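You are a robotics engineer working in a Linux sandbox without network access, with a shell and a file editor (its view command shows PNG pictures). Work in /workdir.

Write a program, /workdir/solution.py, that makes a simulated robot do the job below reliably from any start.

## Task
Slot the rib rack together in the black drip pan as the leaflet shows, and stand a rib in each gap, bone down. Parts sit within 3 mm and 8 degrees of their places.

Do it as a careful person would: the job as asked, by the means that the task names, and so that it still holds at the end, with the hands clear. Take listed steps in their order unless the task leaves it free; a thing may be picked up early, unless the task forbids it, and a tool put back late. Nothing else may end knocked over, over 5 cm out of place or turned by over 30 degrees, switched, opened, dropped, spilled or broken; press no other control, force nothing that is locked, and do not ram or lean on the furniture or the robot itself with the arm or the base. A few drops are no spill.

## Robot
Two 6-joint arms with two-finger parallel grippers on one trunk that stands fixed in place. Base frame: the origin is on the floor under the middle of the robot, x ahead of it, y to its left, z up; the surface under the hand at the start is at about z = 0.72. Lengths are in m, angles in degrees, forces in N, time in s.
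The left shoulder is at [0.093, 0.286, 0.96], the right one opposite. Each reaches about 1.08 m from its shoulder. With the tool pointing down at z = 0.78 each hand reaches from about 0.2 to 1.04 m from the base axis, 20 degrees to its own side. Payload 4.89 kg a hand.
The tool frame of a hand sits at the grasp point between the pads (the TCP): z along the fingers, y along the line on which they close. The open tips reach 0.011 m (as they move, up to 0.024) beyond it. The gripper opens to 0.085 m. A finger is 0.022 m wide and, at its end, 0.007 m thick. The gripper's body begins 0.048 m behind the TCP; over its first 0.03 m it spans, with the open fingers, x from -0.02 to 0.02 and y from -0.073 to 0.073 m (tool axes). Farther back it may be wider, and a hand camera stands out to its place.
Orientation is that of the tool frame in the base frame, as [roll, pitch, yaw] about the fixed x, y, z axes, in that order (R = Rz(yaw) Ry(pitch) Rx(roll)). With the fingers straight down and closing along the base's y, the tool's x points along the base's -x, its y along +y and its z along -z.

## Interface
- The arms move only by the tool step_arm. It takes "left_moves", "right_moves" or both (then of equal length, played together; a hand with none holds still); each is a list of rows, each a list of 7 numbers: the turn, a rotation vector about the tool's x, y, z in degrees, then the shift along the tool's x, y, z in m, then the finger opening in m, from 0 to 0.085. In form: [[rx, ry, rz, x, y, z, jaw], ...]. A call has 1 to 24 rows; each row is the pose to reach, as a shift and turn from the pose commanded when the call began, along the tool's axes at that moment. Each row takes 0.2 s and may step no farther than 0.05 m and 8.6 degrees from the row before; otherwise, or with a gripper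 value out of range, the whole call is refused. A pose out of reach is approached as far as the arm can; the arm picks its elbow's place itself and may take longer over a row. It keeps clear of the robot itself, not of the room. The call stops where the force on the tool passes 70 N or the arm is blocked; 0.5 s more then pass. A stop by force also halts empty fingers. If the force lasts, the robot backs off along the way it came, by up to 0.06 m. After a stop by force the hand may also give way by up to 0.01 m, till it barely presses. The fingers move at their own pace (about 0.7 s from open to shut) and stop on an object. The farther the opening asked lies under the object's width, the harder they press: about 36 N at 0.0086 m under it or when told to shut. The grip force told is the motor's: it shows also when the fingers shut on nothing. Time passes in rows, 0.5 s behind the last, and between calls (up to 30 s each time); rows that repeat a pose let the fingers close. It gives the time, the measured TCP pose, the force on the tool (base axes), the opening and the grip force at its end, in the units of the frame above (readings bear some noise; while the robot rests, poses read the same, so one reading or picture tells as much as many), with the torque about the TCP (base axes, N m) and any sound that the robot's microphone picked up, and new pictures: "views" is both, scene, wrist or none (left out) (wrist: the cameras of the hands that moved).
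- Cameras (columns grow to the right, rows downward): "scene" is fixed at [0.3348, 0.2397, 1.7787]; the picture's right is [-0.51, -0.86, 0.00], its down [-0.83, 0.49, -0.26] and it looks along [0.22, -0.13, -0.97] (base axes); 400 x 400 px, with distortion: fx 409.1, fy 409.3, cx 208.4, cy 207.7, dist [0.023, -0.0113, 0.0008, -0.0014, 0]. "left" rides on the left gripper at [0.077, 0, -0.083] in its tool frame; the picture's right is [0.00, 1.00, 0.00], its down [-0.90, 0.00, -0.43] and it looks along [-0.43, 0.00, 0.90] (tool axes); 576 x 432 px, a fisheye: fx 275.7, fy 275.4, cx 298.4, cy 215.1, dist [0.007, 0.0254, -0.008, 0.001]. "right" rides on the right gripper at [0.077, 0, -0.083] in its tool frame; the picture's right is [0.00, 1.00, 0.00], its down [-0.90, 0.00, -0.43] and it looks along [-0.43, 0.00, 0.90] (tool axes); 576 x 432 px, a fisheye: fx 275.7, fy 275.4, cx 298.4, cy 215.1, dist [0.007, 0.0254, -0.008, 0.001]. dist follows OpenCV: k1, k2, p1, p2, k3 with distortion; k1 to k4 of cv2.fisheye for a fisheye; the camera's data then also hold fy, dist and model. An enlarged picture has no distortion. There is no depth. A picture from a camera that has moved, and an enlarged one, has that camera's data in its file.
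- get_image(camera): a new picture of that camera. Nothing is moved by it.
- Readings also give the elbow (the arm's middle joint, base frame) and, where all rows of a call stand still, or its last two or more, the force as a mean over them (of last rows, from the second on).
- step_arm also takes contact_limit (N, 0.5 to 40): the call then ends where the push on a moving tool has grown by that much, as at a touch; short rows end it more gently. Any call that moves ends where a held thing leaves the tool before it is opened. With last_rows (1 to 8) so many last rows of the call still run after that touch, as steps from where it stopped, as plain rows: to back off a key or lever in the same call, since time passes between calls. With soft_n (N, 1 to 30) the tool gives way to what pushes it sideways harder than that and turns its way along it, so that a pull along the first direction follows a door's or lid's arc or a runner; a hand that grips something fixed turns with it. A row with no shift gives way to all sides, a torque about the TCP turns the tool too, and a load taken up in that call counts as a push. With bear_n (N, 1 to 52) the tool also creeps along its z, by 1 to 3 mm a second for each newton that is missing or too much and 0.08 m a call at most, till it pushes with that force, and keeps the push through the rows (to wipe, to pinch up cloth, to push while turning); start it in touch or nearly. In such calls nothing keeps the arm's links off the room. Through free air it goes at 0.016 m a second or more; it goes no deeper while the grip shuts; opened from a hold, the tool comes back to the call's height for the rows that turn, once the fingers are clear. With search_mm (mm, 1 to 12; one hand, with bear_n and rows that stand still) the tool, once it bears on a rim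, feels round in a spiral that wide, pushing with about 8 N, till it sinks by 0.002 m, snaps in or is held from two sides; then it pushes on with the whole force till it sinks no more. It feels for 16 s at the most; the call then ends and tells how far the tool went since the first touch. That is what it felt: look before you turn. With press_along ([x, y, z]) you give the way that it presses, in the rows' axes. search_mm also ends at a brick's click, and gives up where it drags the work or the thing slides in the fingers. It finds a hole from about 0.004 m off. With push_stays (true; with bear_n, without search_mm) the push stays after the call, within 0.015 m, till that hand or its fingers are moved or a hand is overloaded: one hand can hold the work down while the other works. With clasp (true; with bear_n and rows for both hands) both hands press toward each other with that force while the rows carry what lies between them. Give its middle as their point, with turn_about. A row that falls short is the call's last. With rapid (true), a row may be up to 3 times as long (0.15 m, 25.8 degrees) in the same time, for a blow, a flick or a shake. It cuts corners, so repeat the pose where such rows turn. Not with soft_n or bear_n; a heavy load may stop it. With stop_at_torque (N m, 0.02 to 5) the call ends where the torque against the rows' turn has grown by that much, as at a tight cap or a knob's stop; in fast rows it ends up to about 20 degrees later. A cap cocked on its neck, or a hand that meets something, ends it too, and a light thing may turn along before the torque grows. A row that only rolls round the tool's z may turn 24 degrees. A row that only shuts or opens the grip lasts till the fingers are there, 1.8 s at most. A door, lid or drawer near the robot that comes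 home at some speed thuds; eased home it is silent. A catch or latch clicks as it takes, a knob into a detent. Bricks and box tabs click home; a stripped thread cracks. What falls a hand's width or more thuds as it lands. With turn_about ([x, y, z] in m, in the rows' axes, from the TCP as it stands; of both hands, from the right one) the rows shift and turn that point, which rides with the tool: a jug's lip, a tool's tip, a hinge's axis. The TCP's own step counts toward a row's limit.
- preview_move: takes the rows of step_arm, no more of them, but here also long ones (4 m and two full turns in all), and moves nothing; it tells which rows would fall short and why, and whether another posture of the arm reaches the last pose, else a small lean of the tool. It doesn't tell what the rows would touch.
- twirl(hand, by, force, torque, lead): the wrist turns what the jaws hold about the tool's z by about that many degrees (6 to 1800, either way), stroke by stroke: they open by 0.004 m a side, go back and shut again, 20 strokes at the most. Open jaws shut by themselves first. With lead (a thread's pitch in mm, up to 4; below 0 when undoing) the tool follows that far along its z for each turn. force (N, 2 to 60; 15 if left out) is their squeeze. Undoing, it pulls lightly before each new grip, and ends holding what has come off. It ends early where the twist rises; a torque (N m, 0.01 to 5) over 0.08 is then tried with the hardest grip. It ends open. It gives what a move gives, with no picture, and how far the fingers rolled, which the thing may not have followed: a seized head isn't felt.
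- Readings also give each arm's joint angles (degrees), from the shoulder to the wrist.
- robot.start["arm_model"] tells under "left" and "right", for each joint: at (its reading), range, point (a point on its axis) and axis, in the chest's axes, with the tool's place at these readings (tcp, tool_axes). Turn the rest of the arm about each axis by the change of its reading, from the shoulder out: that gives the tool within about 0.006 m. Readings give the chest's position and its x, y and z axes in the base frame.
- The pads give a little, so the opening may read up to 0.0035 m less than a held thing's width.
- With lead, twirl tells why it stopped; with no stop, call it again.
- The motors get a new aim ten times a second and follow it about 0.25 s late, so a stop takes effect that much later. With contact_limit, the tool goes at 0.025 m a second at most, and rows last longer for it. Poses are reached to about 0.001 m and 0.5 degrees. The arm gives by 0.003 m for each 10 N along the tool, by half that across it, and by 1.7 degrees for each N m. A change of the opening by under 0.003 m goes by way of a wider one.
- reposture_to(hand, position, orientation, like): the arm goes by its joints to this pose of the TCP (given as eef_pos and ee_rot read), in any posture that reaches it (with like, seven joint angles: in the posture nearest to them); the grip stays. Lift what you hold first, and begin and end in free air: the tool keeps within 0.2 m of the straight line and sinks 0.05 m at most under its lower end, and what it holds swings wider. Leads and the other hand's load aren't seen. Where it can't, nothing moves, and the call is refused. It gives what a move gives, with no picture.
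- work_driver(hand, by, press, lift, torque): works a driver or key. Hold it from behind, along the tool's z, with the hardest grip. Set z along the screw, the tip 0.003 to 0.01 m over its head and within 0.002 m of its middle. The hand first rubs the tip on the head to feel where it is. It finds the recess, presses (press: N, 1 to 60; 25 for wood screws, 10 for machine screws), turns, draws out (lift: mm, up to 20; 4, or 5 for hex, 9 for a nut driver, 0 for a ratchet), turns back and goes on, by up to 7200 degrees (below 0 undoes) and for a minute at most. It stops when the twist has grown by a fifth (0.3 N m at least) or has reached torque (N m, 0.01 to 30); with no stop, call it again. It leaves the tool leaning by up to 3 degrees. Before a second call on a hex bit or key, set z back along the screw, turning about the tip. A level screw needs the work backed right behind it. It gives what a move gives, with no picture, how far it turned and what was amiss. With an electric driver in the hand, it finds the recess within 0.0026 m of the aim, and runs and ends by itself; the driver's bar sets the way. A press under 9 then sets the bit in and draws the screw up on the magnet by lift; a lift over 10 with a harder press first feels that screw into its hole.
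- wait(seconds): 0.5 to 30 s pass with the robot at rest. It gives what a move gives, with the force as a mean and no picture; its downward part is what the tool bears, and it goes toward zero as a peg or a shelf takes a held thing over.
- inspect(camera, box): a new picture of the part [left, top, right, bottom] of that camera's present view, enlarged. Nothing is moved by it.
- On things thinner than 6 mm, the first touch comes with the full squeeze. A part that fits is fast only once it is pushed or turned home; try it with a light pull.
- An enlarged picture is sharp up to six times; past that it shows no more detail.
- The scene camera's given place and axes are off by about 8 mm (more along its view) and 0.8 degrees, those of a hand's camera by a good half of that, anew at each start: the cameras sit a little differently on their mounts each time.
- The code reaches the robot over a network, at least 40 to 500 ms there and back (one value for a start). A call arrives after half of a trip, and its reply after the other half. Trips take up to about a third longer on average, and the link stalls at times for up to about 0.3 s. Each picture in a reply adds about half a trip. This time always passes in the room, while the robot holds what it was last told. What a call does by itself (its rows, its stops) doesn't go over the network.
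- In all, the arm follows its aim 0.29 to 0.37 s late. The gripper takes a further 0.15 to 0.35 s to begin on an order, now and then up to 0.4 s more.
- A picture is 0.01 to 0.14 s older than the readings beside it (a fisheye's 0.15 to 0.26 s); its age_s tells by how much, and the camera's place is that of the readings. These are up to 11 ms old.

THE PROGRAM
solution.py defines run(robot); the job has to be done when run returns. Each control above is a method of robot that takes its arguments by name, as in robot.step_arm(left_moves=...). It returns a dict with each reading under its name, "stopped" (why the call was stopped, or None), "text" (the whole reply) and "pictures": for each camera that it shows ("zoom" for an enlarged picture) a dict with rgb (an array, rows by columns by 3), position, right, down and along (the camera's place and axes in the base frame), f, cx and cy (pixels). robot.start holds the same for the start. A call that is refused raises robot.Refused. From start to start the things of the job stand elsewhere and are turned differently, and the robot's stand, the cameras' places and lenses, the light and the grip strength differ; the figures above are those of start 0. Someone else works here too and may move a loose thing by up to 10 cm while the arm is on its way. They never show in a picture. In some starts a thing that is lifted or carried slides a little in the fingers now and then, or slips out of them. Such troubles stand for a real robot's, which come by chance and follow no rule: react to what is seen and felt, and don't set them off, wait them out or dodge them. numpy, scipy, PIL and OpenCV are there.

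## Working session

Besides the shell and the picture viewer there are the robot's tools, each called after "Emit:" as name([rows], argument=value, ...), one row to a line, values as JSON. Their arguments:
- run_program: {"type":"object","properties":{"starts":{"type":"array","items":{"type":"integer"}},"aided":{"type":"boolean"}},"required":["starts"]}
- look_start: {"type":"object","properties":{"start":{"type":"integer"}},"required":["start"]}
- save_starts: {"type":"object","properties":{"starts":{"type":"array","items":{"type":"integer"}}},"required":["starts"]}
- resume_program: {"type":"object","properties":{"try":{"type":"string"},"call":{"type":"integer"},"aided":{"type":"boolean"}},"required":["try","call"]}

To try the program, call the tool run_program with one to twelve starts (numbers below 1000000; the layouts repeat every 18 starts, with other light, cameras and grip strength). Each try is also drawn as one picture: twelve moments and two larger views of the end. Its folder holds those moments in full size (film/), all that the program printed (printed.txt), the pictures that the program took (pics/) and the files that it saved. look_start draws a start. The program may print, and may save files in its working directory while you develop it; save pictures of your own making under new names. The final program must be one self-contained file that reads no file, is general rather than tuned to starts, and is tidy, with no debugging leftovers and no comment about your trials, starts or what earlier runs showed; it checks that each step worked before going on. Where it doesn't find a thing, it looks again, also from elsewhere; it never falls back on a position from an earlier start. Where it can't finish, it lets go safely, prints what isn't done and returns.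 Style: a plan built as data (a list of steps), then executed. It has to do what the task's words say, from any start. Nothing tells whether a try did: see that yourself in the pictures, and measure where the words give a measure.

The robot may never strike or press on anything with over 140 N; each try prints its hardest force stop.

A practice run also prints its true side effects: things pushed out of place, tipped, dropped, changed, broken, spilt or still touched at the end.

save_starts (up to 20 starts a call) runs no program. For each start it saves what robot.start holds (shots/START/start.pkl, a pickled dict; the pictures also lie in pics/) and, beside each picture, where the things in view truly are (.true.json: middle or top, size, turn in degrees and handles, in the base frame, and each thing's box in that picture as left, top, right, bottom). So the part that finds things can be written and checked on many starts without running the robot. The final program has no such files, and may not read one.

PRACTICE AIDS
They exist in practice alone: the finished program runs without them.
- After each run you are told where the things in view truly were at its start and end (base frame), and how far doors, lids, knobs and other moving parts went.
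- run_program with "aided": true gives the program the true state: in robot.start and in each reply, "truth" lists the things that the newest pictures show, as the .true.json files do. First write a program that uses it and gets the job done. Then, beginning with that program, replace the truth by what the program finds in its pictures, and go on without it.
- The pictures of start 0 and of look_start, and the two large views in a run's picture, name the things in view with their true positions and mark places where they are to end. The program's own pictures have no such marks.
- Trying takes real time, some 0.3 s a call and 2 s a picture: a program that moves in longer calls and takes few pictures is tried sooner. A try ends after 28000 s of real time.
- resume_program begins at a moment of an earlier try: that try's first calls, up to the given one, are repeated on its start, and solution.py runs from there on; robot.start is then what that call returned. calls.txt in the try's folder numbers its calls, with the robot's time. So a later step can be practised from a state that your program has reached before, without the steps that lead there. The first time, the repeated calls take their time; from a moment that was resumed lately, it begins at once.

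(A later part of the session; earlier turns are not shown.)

```bash
cd /workdir; cat src/55_looking.py
```

```text
# ---------------------------------------------------------------- looking round

# Each hand's first views: the spot (ahead, outward), its distance, and the hand's yaw, pitch and roll.
SURVEY = ((-0.02, 0.02, 0.33, 0, 0, 0), (0.03, 0.09, 0.25, -80, 0, 0), (0.08, 0.04, 0.38, -35, 30, 0),
          (-0.08, -0.06, 0.25, 0, 0, 24), (0.0, -0.08, 0.38, 70, 0, 0), (-0.04, 0.1, 0.28, 10, 10, -22))
# The leans from which a spot is studied, three at a time.
GLANCES = ((0, 0, 0), (0, 28, 14), (0, 8, -22), (50, 10, 0), (-50, 10, 0), (0, 30, -12), (20, 0, 20), (0, 18, 0),
           (-30, 0, -14))
# Spots around the pan from which the whole table is seen.
SPOTS = ((0.0, -0.28), (0.16, -0.25), (0.12, 0.0), (-0.12, -0.05), (0.0, 0.22))


def gaps():
    return [step for step in PLAN if step.part == "rib"]


class Watcher(Mover):
    """Knows where the things are: the plates in the stand (`stock`), fitted (`rack`) or elsewhere (`strays`)."""

    def __init__(self, robot):
        super().__init__(robot)
        self.first_views = [hand.view(robot.start, side) for side, hand in self.hands.items()]
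        self.pan = self.stand = None
        self.pan_dragged = False
        self.stock, self.strays, self.ribs, self.rack = [], [], [], []

    def seat(self, step):
        height = SEAT_FOOT[step.part] + (SIZE[step.part][2] - SIZE["pan"][2]) / 2
        return self.pan.pose @ shift(step.across, step.along, height) @ turn("z", 90 * (step.part == "rail"))

    def things(self, but=None):
        fitted = [Thing(step.part, self.seat(step)) for step in self.rack]
        known = [*pan_pieces(self.pan), self.stand, self.leaflet, *self.stock, *self.strays, *self.ribs, *fitted]
        return [thing for thing in known if thing and thing is not but]

    def covers(self, but=None):
        """The things that may hide another's outline."""
        loads = [Thing(hand.load.kind, hand.measured @ inverse(hand.held)) for hand in self.hands.values() if hand.load]
        return [thing for thing in self.things(but) + loads if thing.kind in ("rail", "divider", "rib")]

    def in_the_way(self, thing):
        """Whether a loose part lies where the rack belongs."""
        return box_distance(body_points(thing), Thing("rack", self.pan.pose)).min() < 0

    def study(self, point, round_number=0, distance=0.26, hand=None):
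        """Three views of a spot; each round takes them from other sides."""
        hand = hand or self.nearer_hand(point)
        first = 3 * (round_number % 3)
        return [self.view_from(hand, np.array(point), distance, *lean) for lean in GLANCES[first:first + 3]]

    def survey(self, _step):
        self.pan, score = find_pan(self.first_views)
        for y in (-0.1, -0.3, 0.05):
            if score < 0.35:
                self.pan, score = find_pan(self.study((0.68, y, TABLE), 0, 0.4, self.hands["right"]))
        if score < 0.35:
            raise Trouble("the pan is not to be seen")
        self.shrub = self.pan.place[:2] + SHRUB_CORNER
        views = []
        for nearer in (0.0, 0.04):
            for side, middle in (("right", -0.14), ("left", 0.02)):
                hand = self.hands[side]
                for ahead, out, distance, yaw, pitch, roll in SURVEY:
                    spot = self.pan.place + (ahead - nearer, middle + out * hand.outward, 0)
                    views.append(self.view_from(hand, spot, distance + nearer, yaw * hand.outward, pitch, roll))
            marks = calibrate(views)
            if len(marks) > 400:
                break
        else:
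            raise Trouble("the cameras do not agree with each other")
        self.leaflet, rough = find_leaflet(marks, self.pan), self.pan
        self.locate_pan(views)
        if apart(rough.pose, self.pan.pose)[0] < 0.025:
            self.shrub = self.pan.place[:2] + SHRUB_CORNER
        self.ribs = self.ribs_seen(views, self.pan.place + (0.03, -0.08, 0), (0.3, 0.45))
        self.stand = find_stand(views[-6:], self.pan.place + (0, 0.25, 0))[0]
        self.locate_plates(0)

    def locate_pan(self, views, hand=None):
        for round_number in range(4):
            if round_number or not views:
                views = self.study(self.pan.place, round_number, 0.33, hand)
            pan, score = find_pan(views)
            pan.pose, share, count = fit_pan(pan, views, self.covers())
            if score > 0.3 and share > 0.68 - 0.03 * round_number and count > 100:
                self.pan, self.pan_dragged = pan, False
                return
        raise Trouble("the pan is not to be seen")

    def check_pan(self, view):
        """Follows the pan if it has crept, and finds it anew if it has been moved."""
        pose, share, count = refine_pan(self.pan, [view], [self.stand, *self.covers()])
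        if share > 0.68 and count > 50 and apart(self.pan.pose, pose)[0] < 0.002:
            self.pan.pose = between(self.pan.pose, pose, 0.4 * share ** 2)
        else:
            self.locate_pan([], view.hand)

    def locate_plates(self, round_number):
        hand = self.nearer_hand(self.stand.place)
        yaw, pitch, roll = GLANCES[round_number % len(GLANCES)]
        views = [self.view_from(hand, carry(self.stand.pose, spot), 0.25, yaw, pitch + more, roll)
                 for spot, more in (((-0.02, -0.04, 0.02), 0), ((0.03, 0.04, 0.03), 20), ((-0.04, 0.05, 0.03), 0))]
        # A plate that lies on the stand hides its edge, so its last known place counts for something.
        pose, share, _ = refine_stand(self.stand, views, self.strays)
        fits = [(Thing("stand", pose), share + 0.1), find_stand(views, self.stand.place)]
        kinds = [kind for kind in CHAMFER if self.wanted(kind)]
        finds = [(find_plates(views, stand, kinds, self.stock), stand, share) for stand, share in fits if share > 0.3]
        self.stock, self.stand, _ = max(finds, key=lambda find: 0.15 * len(find[0]) + find[2],
                                        default=([], self.stand, 0))
        self.strays = [plate for plate in self.strays if not overlaps(plate, self.stock)]

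    def wanted(self, kind):
        """How many plates of a kind are still to be fitted."""
        return sum(step.part == kind and step not in self.rack for step in PLAN)

    def missing(self, kind):
        """How many plates of a kind are not accounted for."""
        return self.wanted(kind) - sum(plate.kind == kind for plate in self.stock + self.strays)

    def locate_strays(self, kind, point):
        """Finds the missing plates that lie around a point."""
        point = np.array([point[0], point[1], TABLE + 0.03])
        views = self.study(point, 0, 0.28) + self.study(point, 1, 0.28)
        while self.missing(kind) > 0:
            plate = find_fallen(kind, views, point, self.covers())
            if plate is None:
                return
            self.strays.append(bedded(plate, self.things()))

    def gather(self, kind, near):
        """Looks for the plates of a kind till all are accounted for: in the stand, near a point, then everywhere."""
        spots = [near, self.stand.place, self.pan.place, *(self.pan.place + (*spot, 0) for spot in SPOTS)]
        for round_number, spot in enumerate(spots):
            if round_number < 3:
                self.locate_plates(round_number)
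            if self.missing(kind) > 0:
                if round_number == 0:
                    with suppress(Trouble):
                        self.locate_pan([])
                self.locate_strays(kind, spot)
            if self.missing(kind) <= 0:
                return

    def ribs_seen(self, views, centre, half=(0.2, 0.2)):
        """The ribs that these views show around a centre, but for those printed on the leaflet."""
        found = find_ribs(views, centre, half, [thing for thing in self.covers() if thing.kind != "rib"], self.ribs)
        return [rib for rib in found if not self.leaflet or box_distance(rib.place, self.leaflet) > 0.012]

    def locate_ribs(self, point, round_number=0):
        """Finds anew the ribs that lie around a point; one that has toppled is also seen from its end and its side."""
        views = self.study((point[0], point[1], TABLE + 0.04), round_number)
        found = self.ribs_seen(views, point)
        toppled = [rib for rib in found if tilt(rib.pose) > 15]
        for rib, (aside, pitch) in product(toppled[:2], ((0, 35), (90, 20))):
            yaw = (heading(levelled(rib.pose)) + aside + 90) % 180 - 90
            views.append(self.view_from(self.nearer_hand(rib.place), rib.place, 0.25, yaw, pitch))
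        if toppled:
            found = self.ribs_seen(views, point)
        kept = [rib for rib in self.ribs if np.abs(rib.place - point)[:2].max() > 0.13]
        self.ribs = found + [rib for rib in kept if all(box_distance(rib.place, new) > 0.008 for new in found)]

    def gather_ribs(self, near, first_round=0):
        """Looks for the ribs till all are accounted for: near a point from all sides, then everywhere."""
        spots = [near, near, *(self.pan.place + (*spot, 0) for spot in SPOTS)]
        for round_number, spot in enumerate(spots, first_round):
            self.locate_ribs(spot, round_number)
            if len(self.ribs) >= len(gaps()):
                return

    def confirm(self, thing, views):
        """Fits a thing where it is thought to be. Returns how far off that was, or None if it is not there."""
        if thing.kind == "rib":
            pose, share, count = refine_rib(thing, views, self.covers(thing))
            seen = share > (0.62 if tilt(thing.pose) < 15 else 0.45) and count > 30
        else:
            pose, share = refit_plate(thing, views, self.covers(thing))
            seen = share > (0.45 if tilt(thing.pose) < 15 else 0.38)
        if not seen:
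            return None
        off, thing.pose = apart(thing.pose, pose)[0], pose
        return off
```

```bash
cd /workdir; cat src/57_grips.py src/60_handling.py
```

```text
# ---------------------------------------------------------------- choosing a grip or a push

# The ways in which a part may be gripped, the plainest first: lean along and across it, place along it, depth, opening.
GRIPS = {
    "rail": ((0, 12, -12, 24), (0,), (0, 0.015, -0.015, 0.03, -0.03), (0.018, 0.014), (0.018,)),
    "divider": ((0, 15, 30, 38, 45), (0,), (0, -0.012, -0.024), (0.028, 0.022), (0.02,)),
    "rib": ((0, 15, -15, 28, -28), (0,), (0, 0.02, -0.02), (0.016, 0.013), (0.06, 0.052, 0.046, 0.043)),
    "far rib": ((0, 15, -15, 28, -28), (0, 10, -10, 18, -18, 25, -25), (0, 0.02, -0.02), (0.032, 0.026),
                (0.07, 0.06, 0.052)),
    "stray rail": ((0, 15), (0,), (0, 0.022, -0.022, 0.036, -0.036, 0.05, -0.05), (0.018, 0.013), (0.018, 0.012)),
    "stray divider": ((0, 15, 30), (0,), (0, 0.022, -0.022, 0.034, -0.034), (0.028, 0.02, 0.015), (0.02, 0.014)),
    "stray rib": ((0, 15, -15, 28, -28), (0,), (0, 0.022, -0.022), (0.016, 0.013), (0.066, 0.054, 0.044)),
    "lying rail": ((0,), (0,), (0.028, -0.028, 0.04, -0.04, 0.014, -0.014, 0), (0,), (0.048, 0.043)),
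    "lying divider": ((0,), (0,), (0.028, -0.028, 0.016, -0.016), (0,), (0.075, 0.071)),
    "lying rib": ((0, 15, 28), (0,), (0.028, -0.028, 0.04, -0.04), (0.026, 0.02), (0.076, 0.066, 0.06)),
}
# Where over the pan a part may pass from hand to hand: shift ahead, shift to the left, yaw.
STATIONS = [(x, y, yaw) for yaw in (0, 35, -35) for x, y in ((0, 0), (-0.07, -0.05), (-0.07, -0.16))]


@dataclass
class Grip:
    """`local` is the tool in the thing's frame, and `up` the way in that frame from which it comes.

    The open fingers come in `aside` of that place. `goal` is where the grip brings the thing, `reverse`
    says that it arrives end for end, and `then` is the grip with which the other hand takes it over there.
    """

    hand: Hand
    local: np.ndarray
    up: np.ndarray
    aside: float
    opening: float
    goal: np.ndarray
    reverse: bool
    cost: float
    then: "Grip" = None

    def tool(self, thing, short=0.0):
        return thing.pose @ moved(self.local, short * self.up + (0, self.aside, 0))


def grip_pose(size, pitch, roll, offset, depth):
    """The tool in a thing's frame, with its lowest finger corner `depth` under the thing's top."""
    lean = downward(0, pitch, roll)
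    tips = carry(lean, lattice((-0.011, 0.011), (-size[1] / 2, size[1] / 2), [tip_reach(size[1])]))
    return shift(offset - 0.012 * lean[0, 2], -0.012 * lean[1, 2], size[2] / 2 - depth - tips[:, 2].min()) @ lean


def lift_to_carry(thing):
    """How far a thing has to rise to pass over everything on the table."""
    return max(CARRY_FOOT - thing.place[2] + half_height(thing), 0.05)


def cheapest(plans):
    return min(filter(None, plans), key=lambda plan: plan.cost, default=None)


def squared(found, planned):
    """The planned hold of a thing, moved and leaned in the pads' plane to where the tool was found."""
    error = untwist(inverse(planned) @ found)
    return planned @ twist(error * [1, 0, 1, 0, 1, 0])


@dataclass
class Push:
    hand: Hand
    thing: Thing
    tool: np.ndarray
    stroke: np.ndarray
    cost: float = 0.0


class Planner(Watcher):
    """Chooses how to get hold of a part."""

    def choose_grip(self, thing, goal, others, ways, side=0, hands=None):
        """The plainest grip with which one arm can take the thing and bring it to the goal, or None.

        `side` turns the grip about the thing's length, for a thing that does not stand the right way up.
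        """
        ways, face = GRIPS[ways], turn("x", side)
        size = thing.size[[0, 2, 1]] if side % 180 else thing.size
        options = sorted(((pitch / 25) ** 2 + 0.1 * (pitch < 0) + abs(roll) / 7 + abs(abs(offset) - ways[2][0]) / 0.015
                          + (ways[3][0] - depth) / 0.006 + (ways[4][0] - opening) / 0.012,
                          pitch, roll, offset, depth, opening) for pitch, roll, offset, depth, opening in product(*ways))
        rises, best = (lift_to_carry(thing), lift_to_carry(thing.at(goal))), None
        # A thing that is nearly at its goal is approached from there, where its neighbours leave most room.
        miss = carry(inverse(thing.pose), goal[:3, 3])
        aside = np.clip(miss[1], -0.002, 0.002) if np.linalg.norm(miss) < 0.008 else 0.0
        for (cost, *shape, opening), half_turn in product(options, (0, 180)):
            if best and cost >= best.cost:
                break
            local = face @ turn("z", half_turn) @ grip_pose(size, *shape)
            take, gap = thing.pose @ shift(y=aside) @ local, None
            for hand, reverse in product(hands or self.hands.values(), (False, True)):
                put = goal @ turn("z", 180 * reverse) @ local
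                poses = [take, put, raised(take, rises[0]), raised(put, rises[1])]
                yaws = np.abs([heading(take), heading(put)])
                if (yaws.max() > (150 if side else 125) or max(take[2, 2], put[2, 2]) > -0.5
                        or not all(self.allows(hand, pose) for pose in poses)):
                    continue
                if gap is None:
                    way_in = sweep(take, 0.03 * (thing.pose @ face)[:3, 2])
                    gap = clearance(way_in, opening, others, 0.007 * (size[2] < 0.01))
                least = min(gap, clearance([put], round(size[1] + 0.004, 4), others) + 0.003)
                room = min(self.room(hand, pose) for pose in poses)
                total = (cost + max(0.02 - room, 0) / 0.015 + max(0.004 - least, 0) / 0.001 + yaws.sum() / 400
                         + 0.3 * hand.parked)
                if least > 0 and (best is None or total < best.cost):
                    best = Grip(hand, local, face[:3, 2], aside, opening, goal, reverse, total)
        return best

    def choose_turn(self, thing, goal, others, side):
        """The grips with which a thing on its side is stood up: it passes from hand to hand, leaning halfway."""
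        best = None
        for number, (x, y, yaw) in enumerate(STATIONS):
            for giver in self.hands.values():
                if best and best.cost < 4 + 0.3 * number:
                    return best
                station = shift(*(self.pan.place[:2] + (x, y)), CARRY_FOOT + 0.04) @ turn("z", yaw)
                station = station @ turn("x", 45 * giver.outward)
                grip = self.choose_grip(thing, station, others, "lying " + thing.kind, side, [giver])
                if grip:
                    tool = station @ turn("z", 180 * grip.reverse) @ grip.local
                    body = Thing("gripper", tool @ shift(z=FINGER_TIP - SIZE["gripper"][2] / 2))
                    grip.then = self.choose_grip(thing.at(station), goal, [body, *others], "stray " + thing.kind,
                                                 0, [self.other(giver)])
                if grip and grip.then:
                    grip.cost += grip.then.cost + 0.3 * number
                    best = cheapest([best, grip])
        return best

    def plan_grip(self, thing, goal, others=None):
        """The best way to bring a part to its goal however it lies, or None."""
        others = self.things(but=thing) if others is None else others
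        if thing.fumbles > 1:
            return None
        if tilt(thing.pose) < 5 and thing not in self.strays:
            return self.choose_grip(thing, goal, others, thing.kind)
        direct = tilt(thing.pose) < 58 and self.choose_grip(thing, goal, others, "stray " + thing.kind)
        return direct or cheapest(self.choose_turn(thing, goal, others, side) for side in (90, -90)
                                  if tilt(thing.pose @ turn("x", side)) < 50)

    def choose_push(self, thing, others, way, spots):
        """The plainest pose from which a shut hand can push the thing this way at one of the spots, or None."""
        ahead, bearing = unit(way), np.degrees(np.arctan2(way[1], way[0]))
        for pitch, gap, spot, yaw in product((0, -28, 28, -38, 38, -48, 48), (0.02, 0.03), spots,
                                             (90, -90, 0, 180, 65, -65, 115, -115, 45, -45, 135, -135)):
            tip = spot - gap * ahead + (0.011 * abs(np.sin(np.radians(pitch))) - 0.002) * UP
            tool = shift(*tip) @ downward(bearing + yaw, pitch) @ shift(z=-FINGER_TIP)
            stroke = way + (gap - 0.01) * ahead
            poses = [raised(pose, rise) for pose in (tool, moved(tool, stroke)) for rise in (0, 0.08)]
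            hands = [hand for hand in self.hands.values() if all(self.allows(hand, pose) for pose in poses)]
            if (hands and abs(heading(tool)) < 150
                    and clearance(sweep(raised(tool, 0.005), 0.045 * UP), 0, [thing, *others]) > 0.003
                    and clearance(sweep(raised(tool, 0.005), stroke), 0, others) > 0.003):
                return Push(max(hands, key=lambda hand: self.room(hand, tool)), thing, tool, stroke)
        return None

    def slides_freely(self, thing, others, way):
        """Whether a thing can slide this way without running into another or toward the table's edges."""
        path = np.array([body_points(thing.at(pose)) for pose in sweep(thing.pose, way)])
        gaps = [box_distance(path, other).min(axis=1) for other in others if box_distance(thing.place, other) < 0.3]
        before, after = (np.abs(place - self.pan.place) - (0.14, 0.3, 1) for place in (thing.place, thing.place + way))
        return (all(gap.min() > min(gap[0], 0.004) - 0.003 for gap in gaps)
                and (after <= np.maximum(before, 0) + 0.005).all())

    def plan_push(self, thing, goal):
        """The push after which a part is easiest to grip; failing that, one that makes it lie differently."""
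        others, half, best = self.things(but=thing), thing.size / 2, None
        axes = [0] + [axis for axis in (1, 2) if abs(thing.pose[2, axis]) < 0.5 and half[axis] > 0.01]
        for distance, axis, sign in product((0.025, 0.04, 0.06, 0.1, 0.15, 0.18), axes, (1, -1)):
            way = distance * unit(sign * thing.pose[:3, axis] * [1, 1, 0])
            if best and best.cost < distance / 0.06 or not self.slides_freely(thing, others, way):
                continue
            asides = [(0, 0, -share * half[2]) for share in (0, 0.4, 0.7)] if axis == 0 else lattice((0, 0.02, -0.02), [0], [0])
            push = self.choose_push(thing, others, way, carry(thing.pose, asides - sign * half * np.eye(3)[axis]))
            if push:
                after = thing.at(moved(thing.pose, way))
                on_stand = [(np.abs(carry(inverse(self.stand.pose), place)[:2]) < self.stand.size[:2] / 2 - 0.015).all()
                            for place in (thing.place, after.place)]
                grip = on_stand[0] == on_stand[1] and self.plan_grip(after, goal, others)
                push.cost = grip.cost + distance / 0.06 if grip else 30 + abs(distance - 0.06)
                best = cheapest([best, push])
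        return best
# ---------------------------------------------------------------- taking and setting down

# The ribs are set this share farther apart than their gaps, so that the opening fingers clear their neighbours.
RIB_SPREAD = 0.011


class Dropped(Exception):
    """A part has left the fingers on the way, over this place."""

    def __init__(self, place):
        super().__init__()
        self.place = place


class Handler(Planner):
    """Takes, carries and sets down the parts. A hand's `held` is its tool in the frame of its `load`."""

    def knows(self, thing):
        return thing in self.stock + self.strays + self.ribs

    def forget(self, thing):
        for group in (self.stock, self.strays, self.ribs):
            if thing in group:
                group.remove(thing)

    def take(self, thing, grip):
        """Looks at the thing from ever nearer, grips it and lifts it. Returns the hand that has it then, or None."""
        hand, views = grip.hand, []
        over = grip.tool(thing, 0.04)
        over = raised(over, max(lift_to_carry(thing) - 0.06, CARRY_FOOT - TABLE - clearance([over], 0.05, []), 0.01))
        hand.jaw = max(grip.opening, 0.05)
        for pose in [self.within_reach(hand, shift(y=-0.09) @ over)] * (thing.kind != "rib") + [over]:
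            self.travel(hand, pose)
            views.append(hand.look())
        off = self.confirm(thing, views)
        if off is not None and off < 0.012:
            hand.jaw = grip.opening
            hand.move(grip.tool(thing, 0.04), settle=2)
            off = self.confirm(thing, views + [hand.look()])
            if off is not None and off < 0.004:
                if self.close_on(thing, grip):
                    self.lift(thing, grip)
                    return self.hand_over(hand, grip) if grip.then else hand
                thing.fumbles += 1
            hand.move(grip.tool(thing, 0.04), step=0.012)
            hand.move(raised(hand.aim, max(over[2, 3] - hand.aim[2, 3], 0)))
        if off is None:
            self.forget(thing)
        return None

    def close_on(self, thing, grip):
        """Brings the fingers round a thing and shuts them. Returns whether they hold it."""
        hand, flat = grip.hand, np.abs(grip.up) @ thing.size < 0.01
        hand.move(grip.tool(thing, 0.034))
        touched = hand.move(grip.tool(thing), step=0.005, contact_limit=6)
        if touched and not (flat and apart(hand.measured, grip.tool(thing))[0] < 0.003):
            return False
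        hand.held = grip.local
        # A flat plate is pinched by its edges: the tips feel for what bears it, and grow longer as they shut.
        if flat and (touched or hand.move(grip.tool(thing, -0.009), step=0.002, contact_limit=3)):
            hand.move(hand.aim @ shift(z=tip_reach(grip.opening) - tip_reach(hand.span(thing)) + 0.001))
        hand.set_jaw(max(hand.span(thing) - 0.012, 0))
        if not hand.holds(thing):
            hand.set_jaw(grip.opening)
            return False
        # The pads centre the thing and square it to themselves; along them it stays where it was.
        hand.held = turn("z", 180 * grip.reverse) @ squared(inverse(thing.pose) @ hand.measured, grip.local)
        return True

    def lift(self, thing, grip):
        hand, out = grip.hand, 0.02 * thing.pose[:3, :3] @ grip.up
        hand.load, rise = thing, lift_to_carry(thing)
        thing.pose = thing.pose @ turn("z", 180 * grip.reverse)
        self.forget(thing)
        hand.move(moved(hand.aim, out), step=0.01)
        self.carry(hand, raised(hand.aim, rise - out[2]))

    def hand_over(self, giver, grip):
        """Passes the held thing to the other hand, which grips it from its top. Returns that hand."""
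        taker = grip.then.hand
        self.carry(giver, grip.goal @ giver.held, settle=2)
        for _ in range(3):
            thing = giver.load.at(giver.measured @ inverse(giver.held))
            taker.jaw = grip.then.opening
            self.go(taker, grip.then.tool(thing, 0.09))
            held = self.close_on(thing, grip.then)
            if held:
                break
            taker.move(grip.then.tool(thing, 0.09), step=0.015)
            giver.play([giver.aim])
            self.check_hold(giver)
        else:
            raise Trouble("a part does not pass from hand to hand")
        taker.load, giver.load = thing.at(grip.then.goal), None
        giver.set_jaw(grip.opening)
        giver.move(giver.aim @ shift(z=-0.03), step=0.01)
        giver.move(giver.aim @ shift(z=-0.08))
        return taker

    def check_hold(self, hand):
        if not hand.holds(hand.load):
            hand.load = None
            raise Dropped(hand.measured[:3, 3])

    def carry(self, hand, goal, settle=0):
        self.check_hold(hand)
        self.travel(hand, goal, settle)
        self.check_hold(hand)

    def follow_slide(self, hand, view):
        """Notes how a rib has slid between the pads."""
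        rib = Thing("rib", hand.measured @ inverse(hand.held))
        pose, share, count = refine_rib(rib, [view], (), (0.01, 0, 0.01, 0, 0.08, 0), (0.012, 0.006, 0.003, 0.0015))
        if share > 0.6 and count > 30:
            hand.held = inverse(pose) @ hand.measured

    def lower(self, hand, step):
        """Brings the held part over its seat and lowers it till it touches. Returns the tool's pose for the seat."""
        part = hand.load
        self.carry(hand, raised(self.seat(step) @ hand.held, lift_to_carry(part.at(self.seat(step)))), settle=2)
        view = hand.look()
        if part.kind == "rib":
            self.follow_slide(hand, view)
        self.check_pan(view)
        goal = self.seat(step) @ shift(y=RIB_SPREAD * step.along * (part.kind == "rib")) @ hand.held
        self.carry(hand, raised(goal, lift_to_carry(part.at(self.seat(step)))))
        self.carry(hand, raised(goal, ENTRY[part.kind] + 0.018))
        if not hand.move(raised(goal, NARROWS[part.kind] + 0.004), step=0.004, contact_limit=5):
            over = hand.trimmed(raised(goal, NARROWS[part.kind] + 0.003))
            hand.move(over, hand.trimmed(raised(goal, -0.002)), step=0.003, contact_limit=5)
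        return goal

    def work_in(self, hand, goal, width):
        """Presses a plate that has caught on a rim and feels for its slot. Returns how far it stays short."""
        def short():
            return hand.measured[2, 3] - goal[2, 3]

        for spiral in (0, width, width, width):
            before = short()
            if before < 0.0025 or not hand.holds(hand.load):
                break
            hand.bear_down(spiral)
            self.pan_dragged = self.pan_dragged or spiral > 0
            if spiral and before - short() < 0.002:
                break
        return short()

    def centre(self, hand, goal):
        """Slides a rib on the rails by what the arm has missed."""
        for _ in range(2):
            miss = (goal[:3, 3] - hand.measured[:3, 3]) * (1, 1, 0)
            if 0.0006 < np.linalg.norm(miss) < 0.003:
                hand.move(moved(hand.aim, 0.8 * miss), settle=1)

    def let_go(self, hand):
        hand.load = None
        hand.set_jaw(hand.width + (0.0034 if hand.width > 0.01 else 0.009))
        hand.move(raised(hand.aim, 0.036), step=0.012)

    def set_down(self, hand, place):
        """Lowers the held thing onto this place and lets go."""
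        thing, goal = hand.load, place @ hand.held
        self.carry(hand, raised(goal, lift_to_carry(thing.at(place))))
        self.carry(hand, raised(goal, 0.03))
        hand.move(raised(goal, -0.012), step=0.004, contact_limit=5)
        self.let_go(hand)
        hand.move(raised(hand.aim, 0.05))
        thing.pose = place

    def feel_height(self, hand, step):
        """Presses lightly on a plate. Returns how far its top stands over where it belongs, or None."""
        seat, size = self.seat(step), SIZE[step.part]
        choices = [seat @ turn("z", half) @ grip_pose(size, pitch, 0, 0.014 * (step.part == "rail"), 0)
                   for pitch in (0, 15, 30) for half in (0, 180)]
        tool = min(choices, key=lambda pose: (abs(heading(pose) - heading(hand.aim)) > 60) + (not hand.reaches(raised(pose, 0.085))))
        hand.jaw = 0.0
        hand.move(raised(hand.aim, 0.012), raised(tool, max(hand.aim[2, 3] - tool[2, 3], 0.03)), settle=2)
        touched = hand.move(raised(tool, -0.005), step=0.003, contact_limit=6)
        height = hand.measured[2, 3] - tool[2, 3]
        hand.move(raised(tool, 0.085))
        return height if touched else None

    def shove(self, push):
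        """Pushes a thing along with the shut fingers, as far as it goes easily."""
        hand, tool = push.hand, push.tool
        hand.jaw = 0.0
        self.travel(hand, raised(tool, max(CARRY_FOOT + 0.02 - tool[2, 3], 0.08)))
        hand.move(raised(tool, 0.045))
        if hand.move(tool, step=0.005, contact_limit=5):
            hand.move(raised(hand.aim, 0.001))
        if hand.aim[2, 3] < tool[2, 3] + 0.005:
            hand.move(moved(hand.aim, push.stroke), step=0.005, contact_limit=6)
            hand.move(moved(hand.aim, -0.006 * unit(push.stroke)))
        hand.move(raised(hand.aim, 0.09))
        self.forget(push.thing)
        return push.thing.place + push.stroke
```

```bash
cd /workdir; cat src/65_job.py src/70_plan.py src/50_moves.py
```

```text
# ---------------------------------------------------------------- the steps

TRIES = 10


class Job(Handler):
    def __init__(self, robot):
        super().__init__(robot)
        self.free_spots = []

    def fit_plate(self, step):
        for _ in range(TRIES):
            try:
                hand = self.fetch_plate(step)
                if hand and self.insert(hand, step):
                    return
            except Dropped as drop:
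                self.gather(step.part, drop.place)
        raise Trouble(f"a {step.part} could not be fitted")

    def plates_for(self, step):
        """The plates that may go to this seat, in the order of the stand; one that lies in the pan has to go first."""
        stock = sorted(self.stock, key=lambda plate: carry(inverse(self.stand.pose), plate.place) @ (0.1, 1, 0))
        plates = [plate for plate in stock + self.strays if plate.kind == step.part]
        return [plate for plate in plates if self.in_the_way(plate)] or plates

    def fetch_plate(self, step):
        """Takes the next plate that can be gripped, or else shifts one. Returns the hand that holds it, or None."""
        plates, seat = self.plates_for(step), self.seat(step)
        for plate in plates:
            grip = self.plan_grip(plate, seat)
            if grip:
                hand = self.take(plate, grip)
                if not hand and not self.knows(plate):
                    self.gather(step.part, plate.place)
                return hand
        plates.sort(key=lambda plate: plate in self.stock)
        push = next(filter(None, (self.plan_push(plate, seat) for plate in plates)), None)
        near = self.shove(push) if push else (plates or [self.stand])[0].place
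        self.strays = [plate for plate in self.strays if np.linalg.norm(plate.place - near) > 0.15]
        self.gather(step.part, near)
        return None

    def insert(self, hand, step):
        """Slots the held plate in, lets go and feels for its top. Returns whether it sits where it belongs."""
        for width in (4, 7, 10):
            if self.work_in(hand, self.lower(hand, step), width) < ENTRY[step.part] - 0.004:
                break
            self.carry(hand, raised(hand.aim, 0.06))
            self.locate_pan([], hand)
        else:
            raise Trouble(f"a {step.part} does not go in")
        self.let_go(hand)
        if self.pan_dragged:
            hand.move(raised(hand.aim, 0.05))
            self.locate_pan([], hand)
        height = self.feel_height(hand, step)
        if height is None:
            self.gather(step.part, self.seat(step)[:3, 3])
        elif abs(height) > 0.0015:
            self.strays.append(Thing(step.part, raised(self.seat(step), height)))
        else:
            self.rack.append(step)
        return step in self.rack

    def rib_in(self, step):
        """The rib that stands upright in this step's gap, or None."""
        for rib in self.ribs:
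            along, across, over = np.abs(carry(inverse(self.seat(step)), rib.place))
            if along < 0.05 and across < 0.02 and over < 0.008 and tilt(rib.pose) < 10:
                return rib
        return None

    def sits_well(self, step, play):
        rib = self.rib_in(step)
        if rib is None:
            return False
        angle = apart(levelled(rib.pose), self.seat(step))[1]
        return np.linalg.norm((rib.place - self.seat(step)[:3, 3])[:2]) < play and min(angle, 180 - angle) < 4

    def stand_rib(self, step):
        for attempt in range(TRIES):
            if self.sits_well(step, 0.002 + 0.0002 * min(attempt, 4)):
                return
            rib = self.rib_in(step) or self.next_rib(step)
            grip = rib and self.plan_grip(rib, self.seat(step))
            try:
                if not grip:
                    self.gather_ribs(self.rearrange(rib, step) if rib else self.pan.place, attempt)
                elif not self.bring_rib(rib, grip, step) and not self.knows(rib):
                    self.gather_ribs(rib.place, attempt)
            except Dropped as drop:
                self.gather_ribs(drop.place)
        raise Trouble("a rib could not be stood in its gap")

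    def next_rib(self, step):
        """The loose rib that is easiest to take, or None; those that lie on the rack go first, from the top."""
        def effort(rib):
            grip = tilt(rib.pose) < 58 and self.plan_grip(rib, self.seat(step))
            return -rib.place[2] * self.in_the_way(rib), grip.cost if grip else 50 + tilt(rib.pose)

        standing = [self.rib_in(other) for other in gaps()]
        return min((rib for rib in self.ribs if rib not in standing), key=effort, default=None)

    def bring_rib(self, rib, grip, step):
        """Takes a rib and stands it in a gap, unless something lies there. Returns whether it was taken."""
        place, hand = rib.pose, self.take(rib, grip)
        if not hand:
            return False
        if place[2, 3] < TABLE + 0.04 and tilt(place) < 5:
            self.free_spots.append(place)
        goal = self.lower(hand, step)
        if hand.measured[2, 3] < goal[2, 3] + 0.02:
            self.centre(hand, goal)
            self.let_go(hand)
            self.check_rib(hand, step)
        else:
            self.carry(hand, raised(hand.aim, 0.04))
            self.ribs.append(self.put_back(hand))
            self.gather_ribs(self.seat(step)[:3, 3], 1)
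        return True

    def vacant_spots(self, but=None):
        """The places on the table where an earlier rib stood and nothing lies now."""
        others = self.things(but)
        return [spot for spot in self.free_spots if all(box_distance(spot[:3, 3], other) > 0.03 for other in others)]

    def put_back(self, hand):
        """Sets what a hand holds down on a vacant spot, or else where it came from. Returns that thing."""
        thing = hand.load
        spots = [spot @ turn("z", half) for spot in self.vacant_spots() for half in (0, 180)]
        spots = [spot for spot in spots if all(self.allows(hand, raised(spot @ hand.held, rise)) for rise in (0, 0.11))]
        self.set_down(hand, min(spots, key=lambda spot: abs(heading(spot @ hand.held)), default=thing.pose))
        return thing

    def rearrange(self, rib, step):
        """Moves a rib that cannot be taken straight to its gap. Returns where to look for it then.

        It is set down where an earlier one stood, tipped onto its side if it is upside down, or pushed along.
        """
        others, upside_down = self.things(but=rib), tilt(rib.pose) > 130
        spots = self.vacant_spots(but=rib) + ([levelled(rib.pose)] if upside_down and not self.in_the_way(rib) else [])
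        if upside_down:
            goals = [raised(spot, 0.004) @ turn("x", roll) for spot in spots for roll in (125, -125)]
            grip = cheapest(self.choose_grip(rib, goal, others, "stray rib", 180) for goal in goals)
        else:
            grip = tilt(rib.pose) < 20 and cheapest(self.choose_grip(rib, spot, others, "far rib") for spot in spots)
        if grip:
            if self.take(rib, grip):
                self.set_down(grip.hand, grip.goal)
            return rib.place
        push = self.plan_push(rib, self.seat(step))
        return self.shove(push) if push else rib.place

    def check_rib(self, hand, step):
        """Looks from straight above at the rib in a gap."""
        hand.jaw = 0.085
        self.travel(hand, self.within_reach(hand, raised(self.seat(step), 0.106) @ downward()))
        view = hand.look()
        self.forget(self.rib_in(step))
        self.check_pan(view)
        rib = Thing("rib", self.seat(step))
        if self.confirm(rib, [view]) is None:
            self.gather_ribs(rib.place)
        else:
            self.ribs = [rib] + [other for other in self.ribs if box_distance(other.place, rib) > 0]

    def count_ribs(self, _step):
        """Looks at the ribs from nearby, and searches the table if any is missing."""
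        studied = []
        for rib in list(self.ribs):
            if all(np.abs(rib.place - spot).max() > 0.11 for spot in studied):
                group = [other.place for other in self.ribs if np.abs(other.place - rib.place).max() < 0.22]
                middle = (np.min(group, axis=0) + np.max(group, axis=0)) / 2
                studied.append(np.clip(middle, rib.place - 0.11, rib.place + 0.11))
                self.locate_ribs(studied[-1])
        if len(self.ribs) < len(gaps()):
            self.gather_ribs(self.pan.place + (*SPOTS[0], 0), 1)

    def inspect(self, _step):
        """Looks over the ribs till all stand well, and sets right any that a later one has nudged."""
        for round_number in range(5):
            hand = self.nearer_hand(self.pan.place)
            for step in gaps():
                self.check_rib(hand, step)
            ends = self.view_from(hand, self.pan.place + 0.05 * UP, 0.25, heading(self.pan.pose), 28)
            for rib in filter(None, map(self.rib_in, gaps())):
                if bone_evidence(rib.pose, [ends]) < -0.15:
                    rib.pose = rib.pose @ turn("x", 180)
            amiss = [step for step in gaps() if not self.sits_well(step, 0.0022 + 0.0002 * round_number)]
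            if not amiss:
                return
            for step in amiss:
                self.stand_rib(step)
        raise Trouble("the ribs do not stay in the middle of their gaps")

    def withdraw(self, _step=None):
        """Puts back what a hand still holds, and parks the hands."""
        for hand in sorted(self.hands.values(), key=lambda hand: hand.parked):
            if hand.load:
                with suppress(Dropped):
                    self.put_back(hand)
            hand.jaw = 0.085 if hand.aim[2, 3] > CARRY_FOOT + 0.03 else hand.jaw
            hand.move(raised(hand.aim, max(CARRY_FOOT + 0.06 - hand.aim[2, 3], 0)))
            self.park(hand)
# ---------------------------------------------------------------- the plan

@dataclass(frozen=True)
class Step:
    """One step of the job: the method of Job that does it, and the part with its place in the pan."""

    name: str
    action: str
    part: str = ""
    across: float = 0.0
    along: float = 0.0


PLAN = [
    Step("finding the pan, the plates and the ribs", "survey"),
    *[Step(f"rail {n} in its clips", "fit_plate", "rail", across=across)
      for n, across in enumerate((0.035, -0.035), 1)],
    *[Step(f"divider {n} across the rails", "fit_plate", "divider", along=along)
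      for n, along in enumerate((0.11, 0.055, 0.0, -0.055, -0.11), 1)],
    Step("a close look at the ribs", "count_ribs"),
    *[Step(f"a rib in gap {n}", "stand_rib", "rib", along=along)
      for n, along in enumerate((0.0825, 0.0275, -0.0275, -0.0825), 1)],
    Step("the last look at the ribs", "inspect"),
    Step("hands clear", "withdraw"),
]


def run(robot):
    job = Job(robot)
    for number, step in enumerate(PLAN):
        try:
            getattr(job, step.action)(step)
        except (Trouble, robot.Refused) as reason:
            print(f"Stopped: {reason}. Not done: {'; '.join(left.name for left in PLAN[number:])}.")
            with suppress(Trouble, robot.Refused):
                job.withdraw()
            return
# ---------------------------------------------------------------- getting about

CARRY_FOOT = TABLE + 0.115
SHRUB_CORNER = np.array([-0.23, 0.452])


def clearance(tools, opening, things, sink=0.0):
    """The least distance of a hand from the things and the table, in any of these poses."""
    points = np.vstack([carry(tool, hand_points(opening, sink)) for tool in tools])
    least = points[:, 2].min() - TABLE
    for thing in things:
        low = points[:, 2] < thing.place[2] + half_height(thing) + least
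        least = box_distance(points[low], thing).min(initial=least)
    return least


class Mover:
    """Moves the hands about the table, clear of the shrub, the leaflet and each other."""

    def __init__(self, robot):
        self.hands = {side: Hand(robot, side) for side in ("right", "left")}
        self.shrub = self.leaflet = None

    def other(self, hand):
        return self.hands["left" if hand.side == "right" else "right"]

    def room(self, hand, tool):
        """Free space between an arm and the shrub at the table's left end."""
        if self.shrub is None:
            return 1.0
        elbow, joint, side, _ = hand.limb(tool)
        share = np.linspace(0, 1, 15)[:, None]
        points = np.vstack([elbow + share * (joint - elbow) - 0.007 * side, joint + 0.02 * side, tool[:3, 3]])
        radius = np.r_[0.062 - 0.016 * share[:, 0] ** 2, 0.043, 0.075]
        short = self.shrub - points[:, :2]
        return (np.linalg.norm(np.maximum(short, 0), axis=1) + np.minimum(short.max(axis=1), 0) - radius).min()

    def allows(self, hand, tool):
        return hand.reaches(tool) and self.room(hand, tool) > 0

    def within_reach(self, hand, tool):
        """The nearest pose with the same orientation that the arm can take with room to spare."""
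        home = unit((hand.base - tool[:3, 3]) * [1, 1, 0])
        tall = [self.leaflet] if self.leaflet else []
        for distance, way in product(np.arange(0, 0.4, 0.02), (home, [0, -1, 0], [-1, 0, 0])):
            pose = moved(tool, distance * np.array(way))
            if (hand.limb(pose)[3] < hand.STRETCH - 0.01 and self.room(hand, pose) > 0.02
                    and clearance([pose], 0.085, tall) > 0.03):
                return pose
        return PARKED[hand.side]

    def route(self, hand, goal):
        """Poses that lead to the goal by the shortest of a few ways that keep off the shrub, leaflet and other hand."""
        start, escape = hand.aim, []
        if self.room(hand, start) < -0.004:
            start = self.within_reach(hand, start)
            escape = [start]

        def margins(pose):
            sheet = clearance([pose], hand.jaw, [self.leaflet]) if self.leaflet else 1.0
            own_side = hand.outward * (pose[1, 3] - self.other(hand).aim[1, 3])
            return np.array([self.room(hand, pose), sheet, hand.STRETCH + 0.03 - hand.limb(pose)[3], own_side])

        wanted = np.minimum(np.minimum(margins(start), margins(goal)), 0.025) - 0.002
        asides = [shift(0, -0.1), shift(-0.08, -0.16), shift(-0.12, 0)]
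        ways = [[]] + [[aside @ end] for aside in asides for end in (goal, start)]
        ways += [[one @ start, other @ goal] for one, other in product(asides, asides)]

        def shortfall(vias):
            path = [start, *vias, goal]
            poses = [between(a, b, share) for a, b in zip(path, path[1:]) for share in np.linspace(0.08, 1, 12)]
            return max(max((wanted - margins(pose)).max() for pose in poses), 0)

        best = next((vias for vias in ways if shortfall(vias) == 0), None)
        return [*escape, *(min(ways, key=shortfall) if best is None else best), goal]

    def go(self, hand, goal, settle=0):
        """Goes to a pose in the free air over the table; after a stop, once more from a little higher."""
        for _ in range(2):
            if not hand.move(*self.route(hand, goal), settle=settle):
                return
            if hand.load and not hand.holds(hand.load):
                return
            hand.move(raised(hand.aim, 0.03))
        raise Trouble(f"the {hand.side} hand's way is blocked")

    def travel(self, hand, goal, settle=2):
        self.park(self.other(hand))
        self.go(hand, goal, settle)

    def park(self, hand):
        if not hand.parked:
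            self.go(hand, PARKED[hand.side])

    def nearer_hand(self, point):
        tool = shift(point[0], point[1], TABLE + 0.2) @ downward()
        return min(self.hands.values(),
                   key=lambda hand: apart(self.within_reach(hand, tool), tool)[0] + 0.03 * hand.parked)

    def view_from(self, hand, point, distance, yaw=0, pitch=0, roll=0):
        """A picture of a point, taken from that distance or from as near as the arm can."""
        tool = downward(yaw, pitch, roll)
        tool[:3, 3] = point - tool[:3, :3] @ (distance * unit(np.array([-0.25, 0, 0.97])) + CAMERA)
        tool[2, 3] = max(tool[2, 3], TABLE + (0.25 if hand.load else 0.16))
        if not hand.load:
            hand.jaw = 0.085
        self.travel(hand, self.within_reach(hand, tool))
        return hand.look()
```

```bash
cd /workdir; cat dev/rb.py; cat dev/build.py; ls dev; ls tries 2>/dev/null | tail -30; ls
```

```text
from ds import *
def cases(*pats):
    C=[]
    for r in runs(*pats):
        groups=[]; cur=[]
        idx={i[0]['call']:i for i in r.items}
        for e in r.log:
            if 'note' in e:
                if e['note'][0]=='locate_ribs' and cur: groups.append(cur); cur=[]
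            elif e['call'] in idx and 'locate_ribs' in e['stack'] and 'locate_pan' not in e['stack']: cur.append(idx[e['call']])
        for g in groups:
            C.append((r,g))
    return C
def load(c):
    r,g=c; vs=[r.view(i) for i in g]
    v=vs[0]; d=v.tool[:3,:3]@unit(np.array([-0.25,0,0.97])); p=v.eye+d*(0.76-v.eye[2])/d[2]
    T={}
    for v in vs:
        for t in v.truth: T[t.kind,tuple(np.round(t.place,2))]=t
    L=[]
    for t in T.values():
        if all(o.kind!=t.kind or np.linalg.norm(o.place-t.place)>0.006 for o in L): L.append(t)
    return r.name,vs[0].call,vs,p,L
def one(k):
    name,call,vs,p,T=load(C[k]); t0=time.time()
    F=find_ribs(vs,p,(0.2,0.2),[t for t in T if t.kind in('rail','divider')],[t for t in T if t.kind=='rib' and abs(t.place[2]-0.786)<0.002 and t.tilt<3]); out=[]; used=[]
    for t in T:
        if t.kind!='rib': continue
        f=min(F,key=lambda f:np.linalg.norm(f.place-t.place),default=None); near=np.abs(t.place-p)[:2].max()<0.13
        if f is None or np.linalg.norm(f.place-t.place)>0.02:
            if near: out.append(('MISS',name,call,t.place*1000,t.tilt))
            continue
        used.append(f); e=carry(inverse(t.pose),f.place)*1000
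        out.append(('BAD' if abs(tilt(f.pose)-t.tilt)>10 or np.abs(e).max()>5 else 'ok',name,call,t.place*1000,t.tilt,round(tilt(f.pose)),e,near))
    out+=[('GHOST',name,call,f.place*1000,round(tilt(f.pose))) for f in F if f not in used]
    return out,time.time()-t0
if __name__=='__main__':
    C=cases(*(sys.argv[1:] or ('019_*','02*')))
    from multiprocessing import Pool
    with Pool(2) as p: R=p.map(one,range(len(C)),2)
    O=[o for r,_ in R for o in r]
    for o in O:
        if o[0]!='ok': print(*o)
    E=np.array([o[6] for o in O if o[0]=='ok']); print(len(C),'cases',len(E),'ok; rms',np.sqrt((E**2).mean(0)),'max',np.abs(E).max(0),'mean z',E[:,2].mean(),'t',np.mean([t for _,t in R]))
import sys,glob
parts=[open(f).read().rstrip('\n') for f in sorted(glob.glob('/workdir/src/[0-9]*.py'))]
src='\n\n\n'.join(parts)+'\n'
open('/workdir/dev/prog.py','w').write(src)
for extra in sys.argv[1:]: src+='\n\n'+open(f'/workdir/dev/{extra}.py').read()
open('/workdir/solution.py','w').write(src)
compile(src,'solution','exec'); print(len(src.split('\n')),'lines')
a1.py
a2.py
base.py
brief.py
build.py
cases.py
collect.py
drops.py
ds.py
e1.py
e10.py
e11.py
e2.py
e3.py
e4.py
e5.py
e6.py
e7.py
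e8.py
e9.py
ev.py
fake.py
lg.py
mini.py
mont.py
off.py
off2.py
off3.py
offline.py
pl.py
prog.py
rand.py
randplate.py
randrib.py
rb.py
reach.py
shrub.py
slip.py
spy.py
stub.py
t.py
t2.py
dev
pics
runs
shots
solution.py
src
start0
tab.py
```

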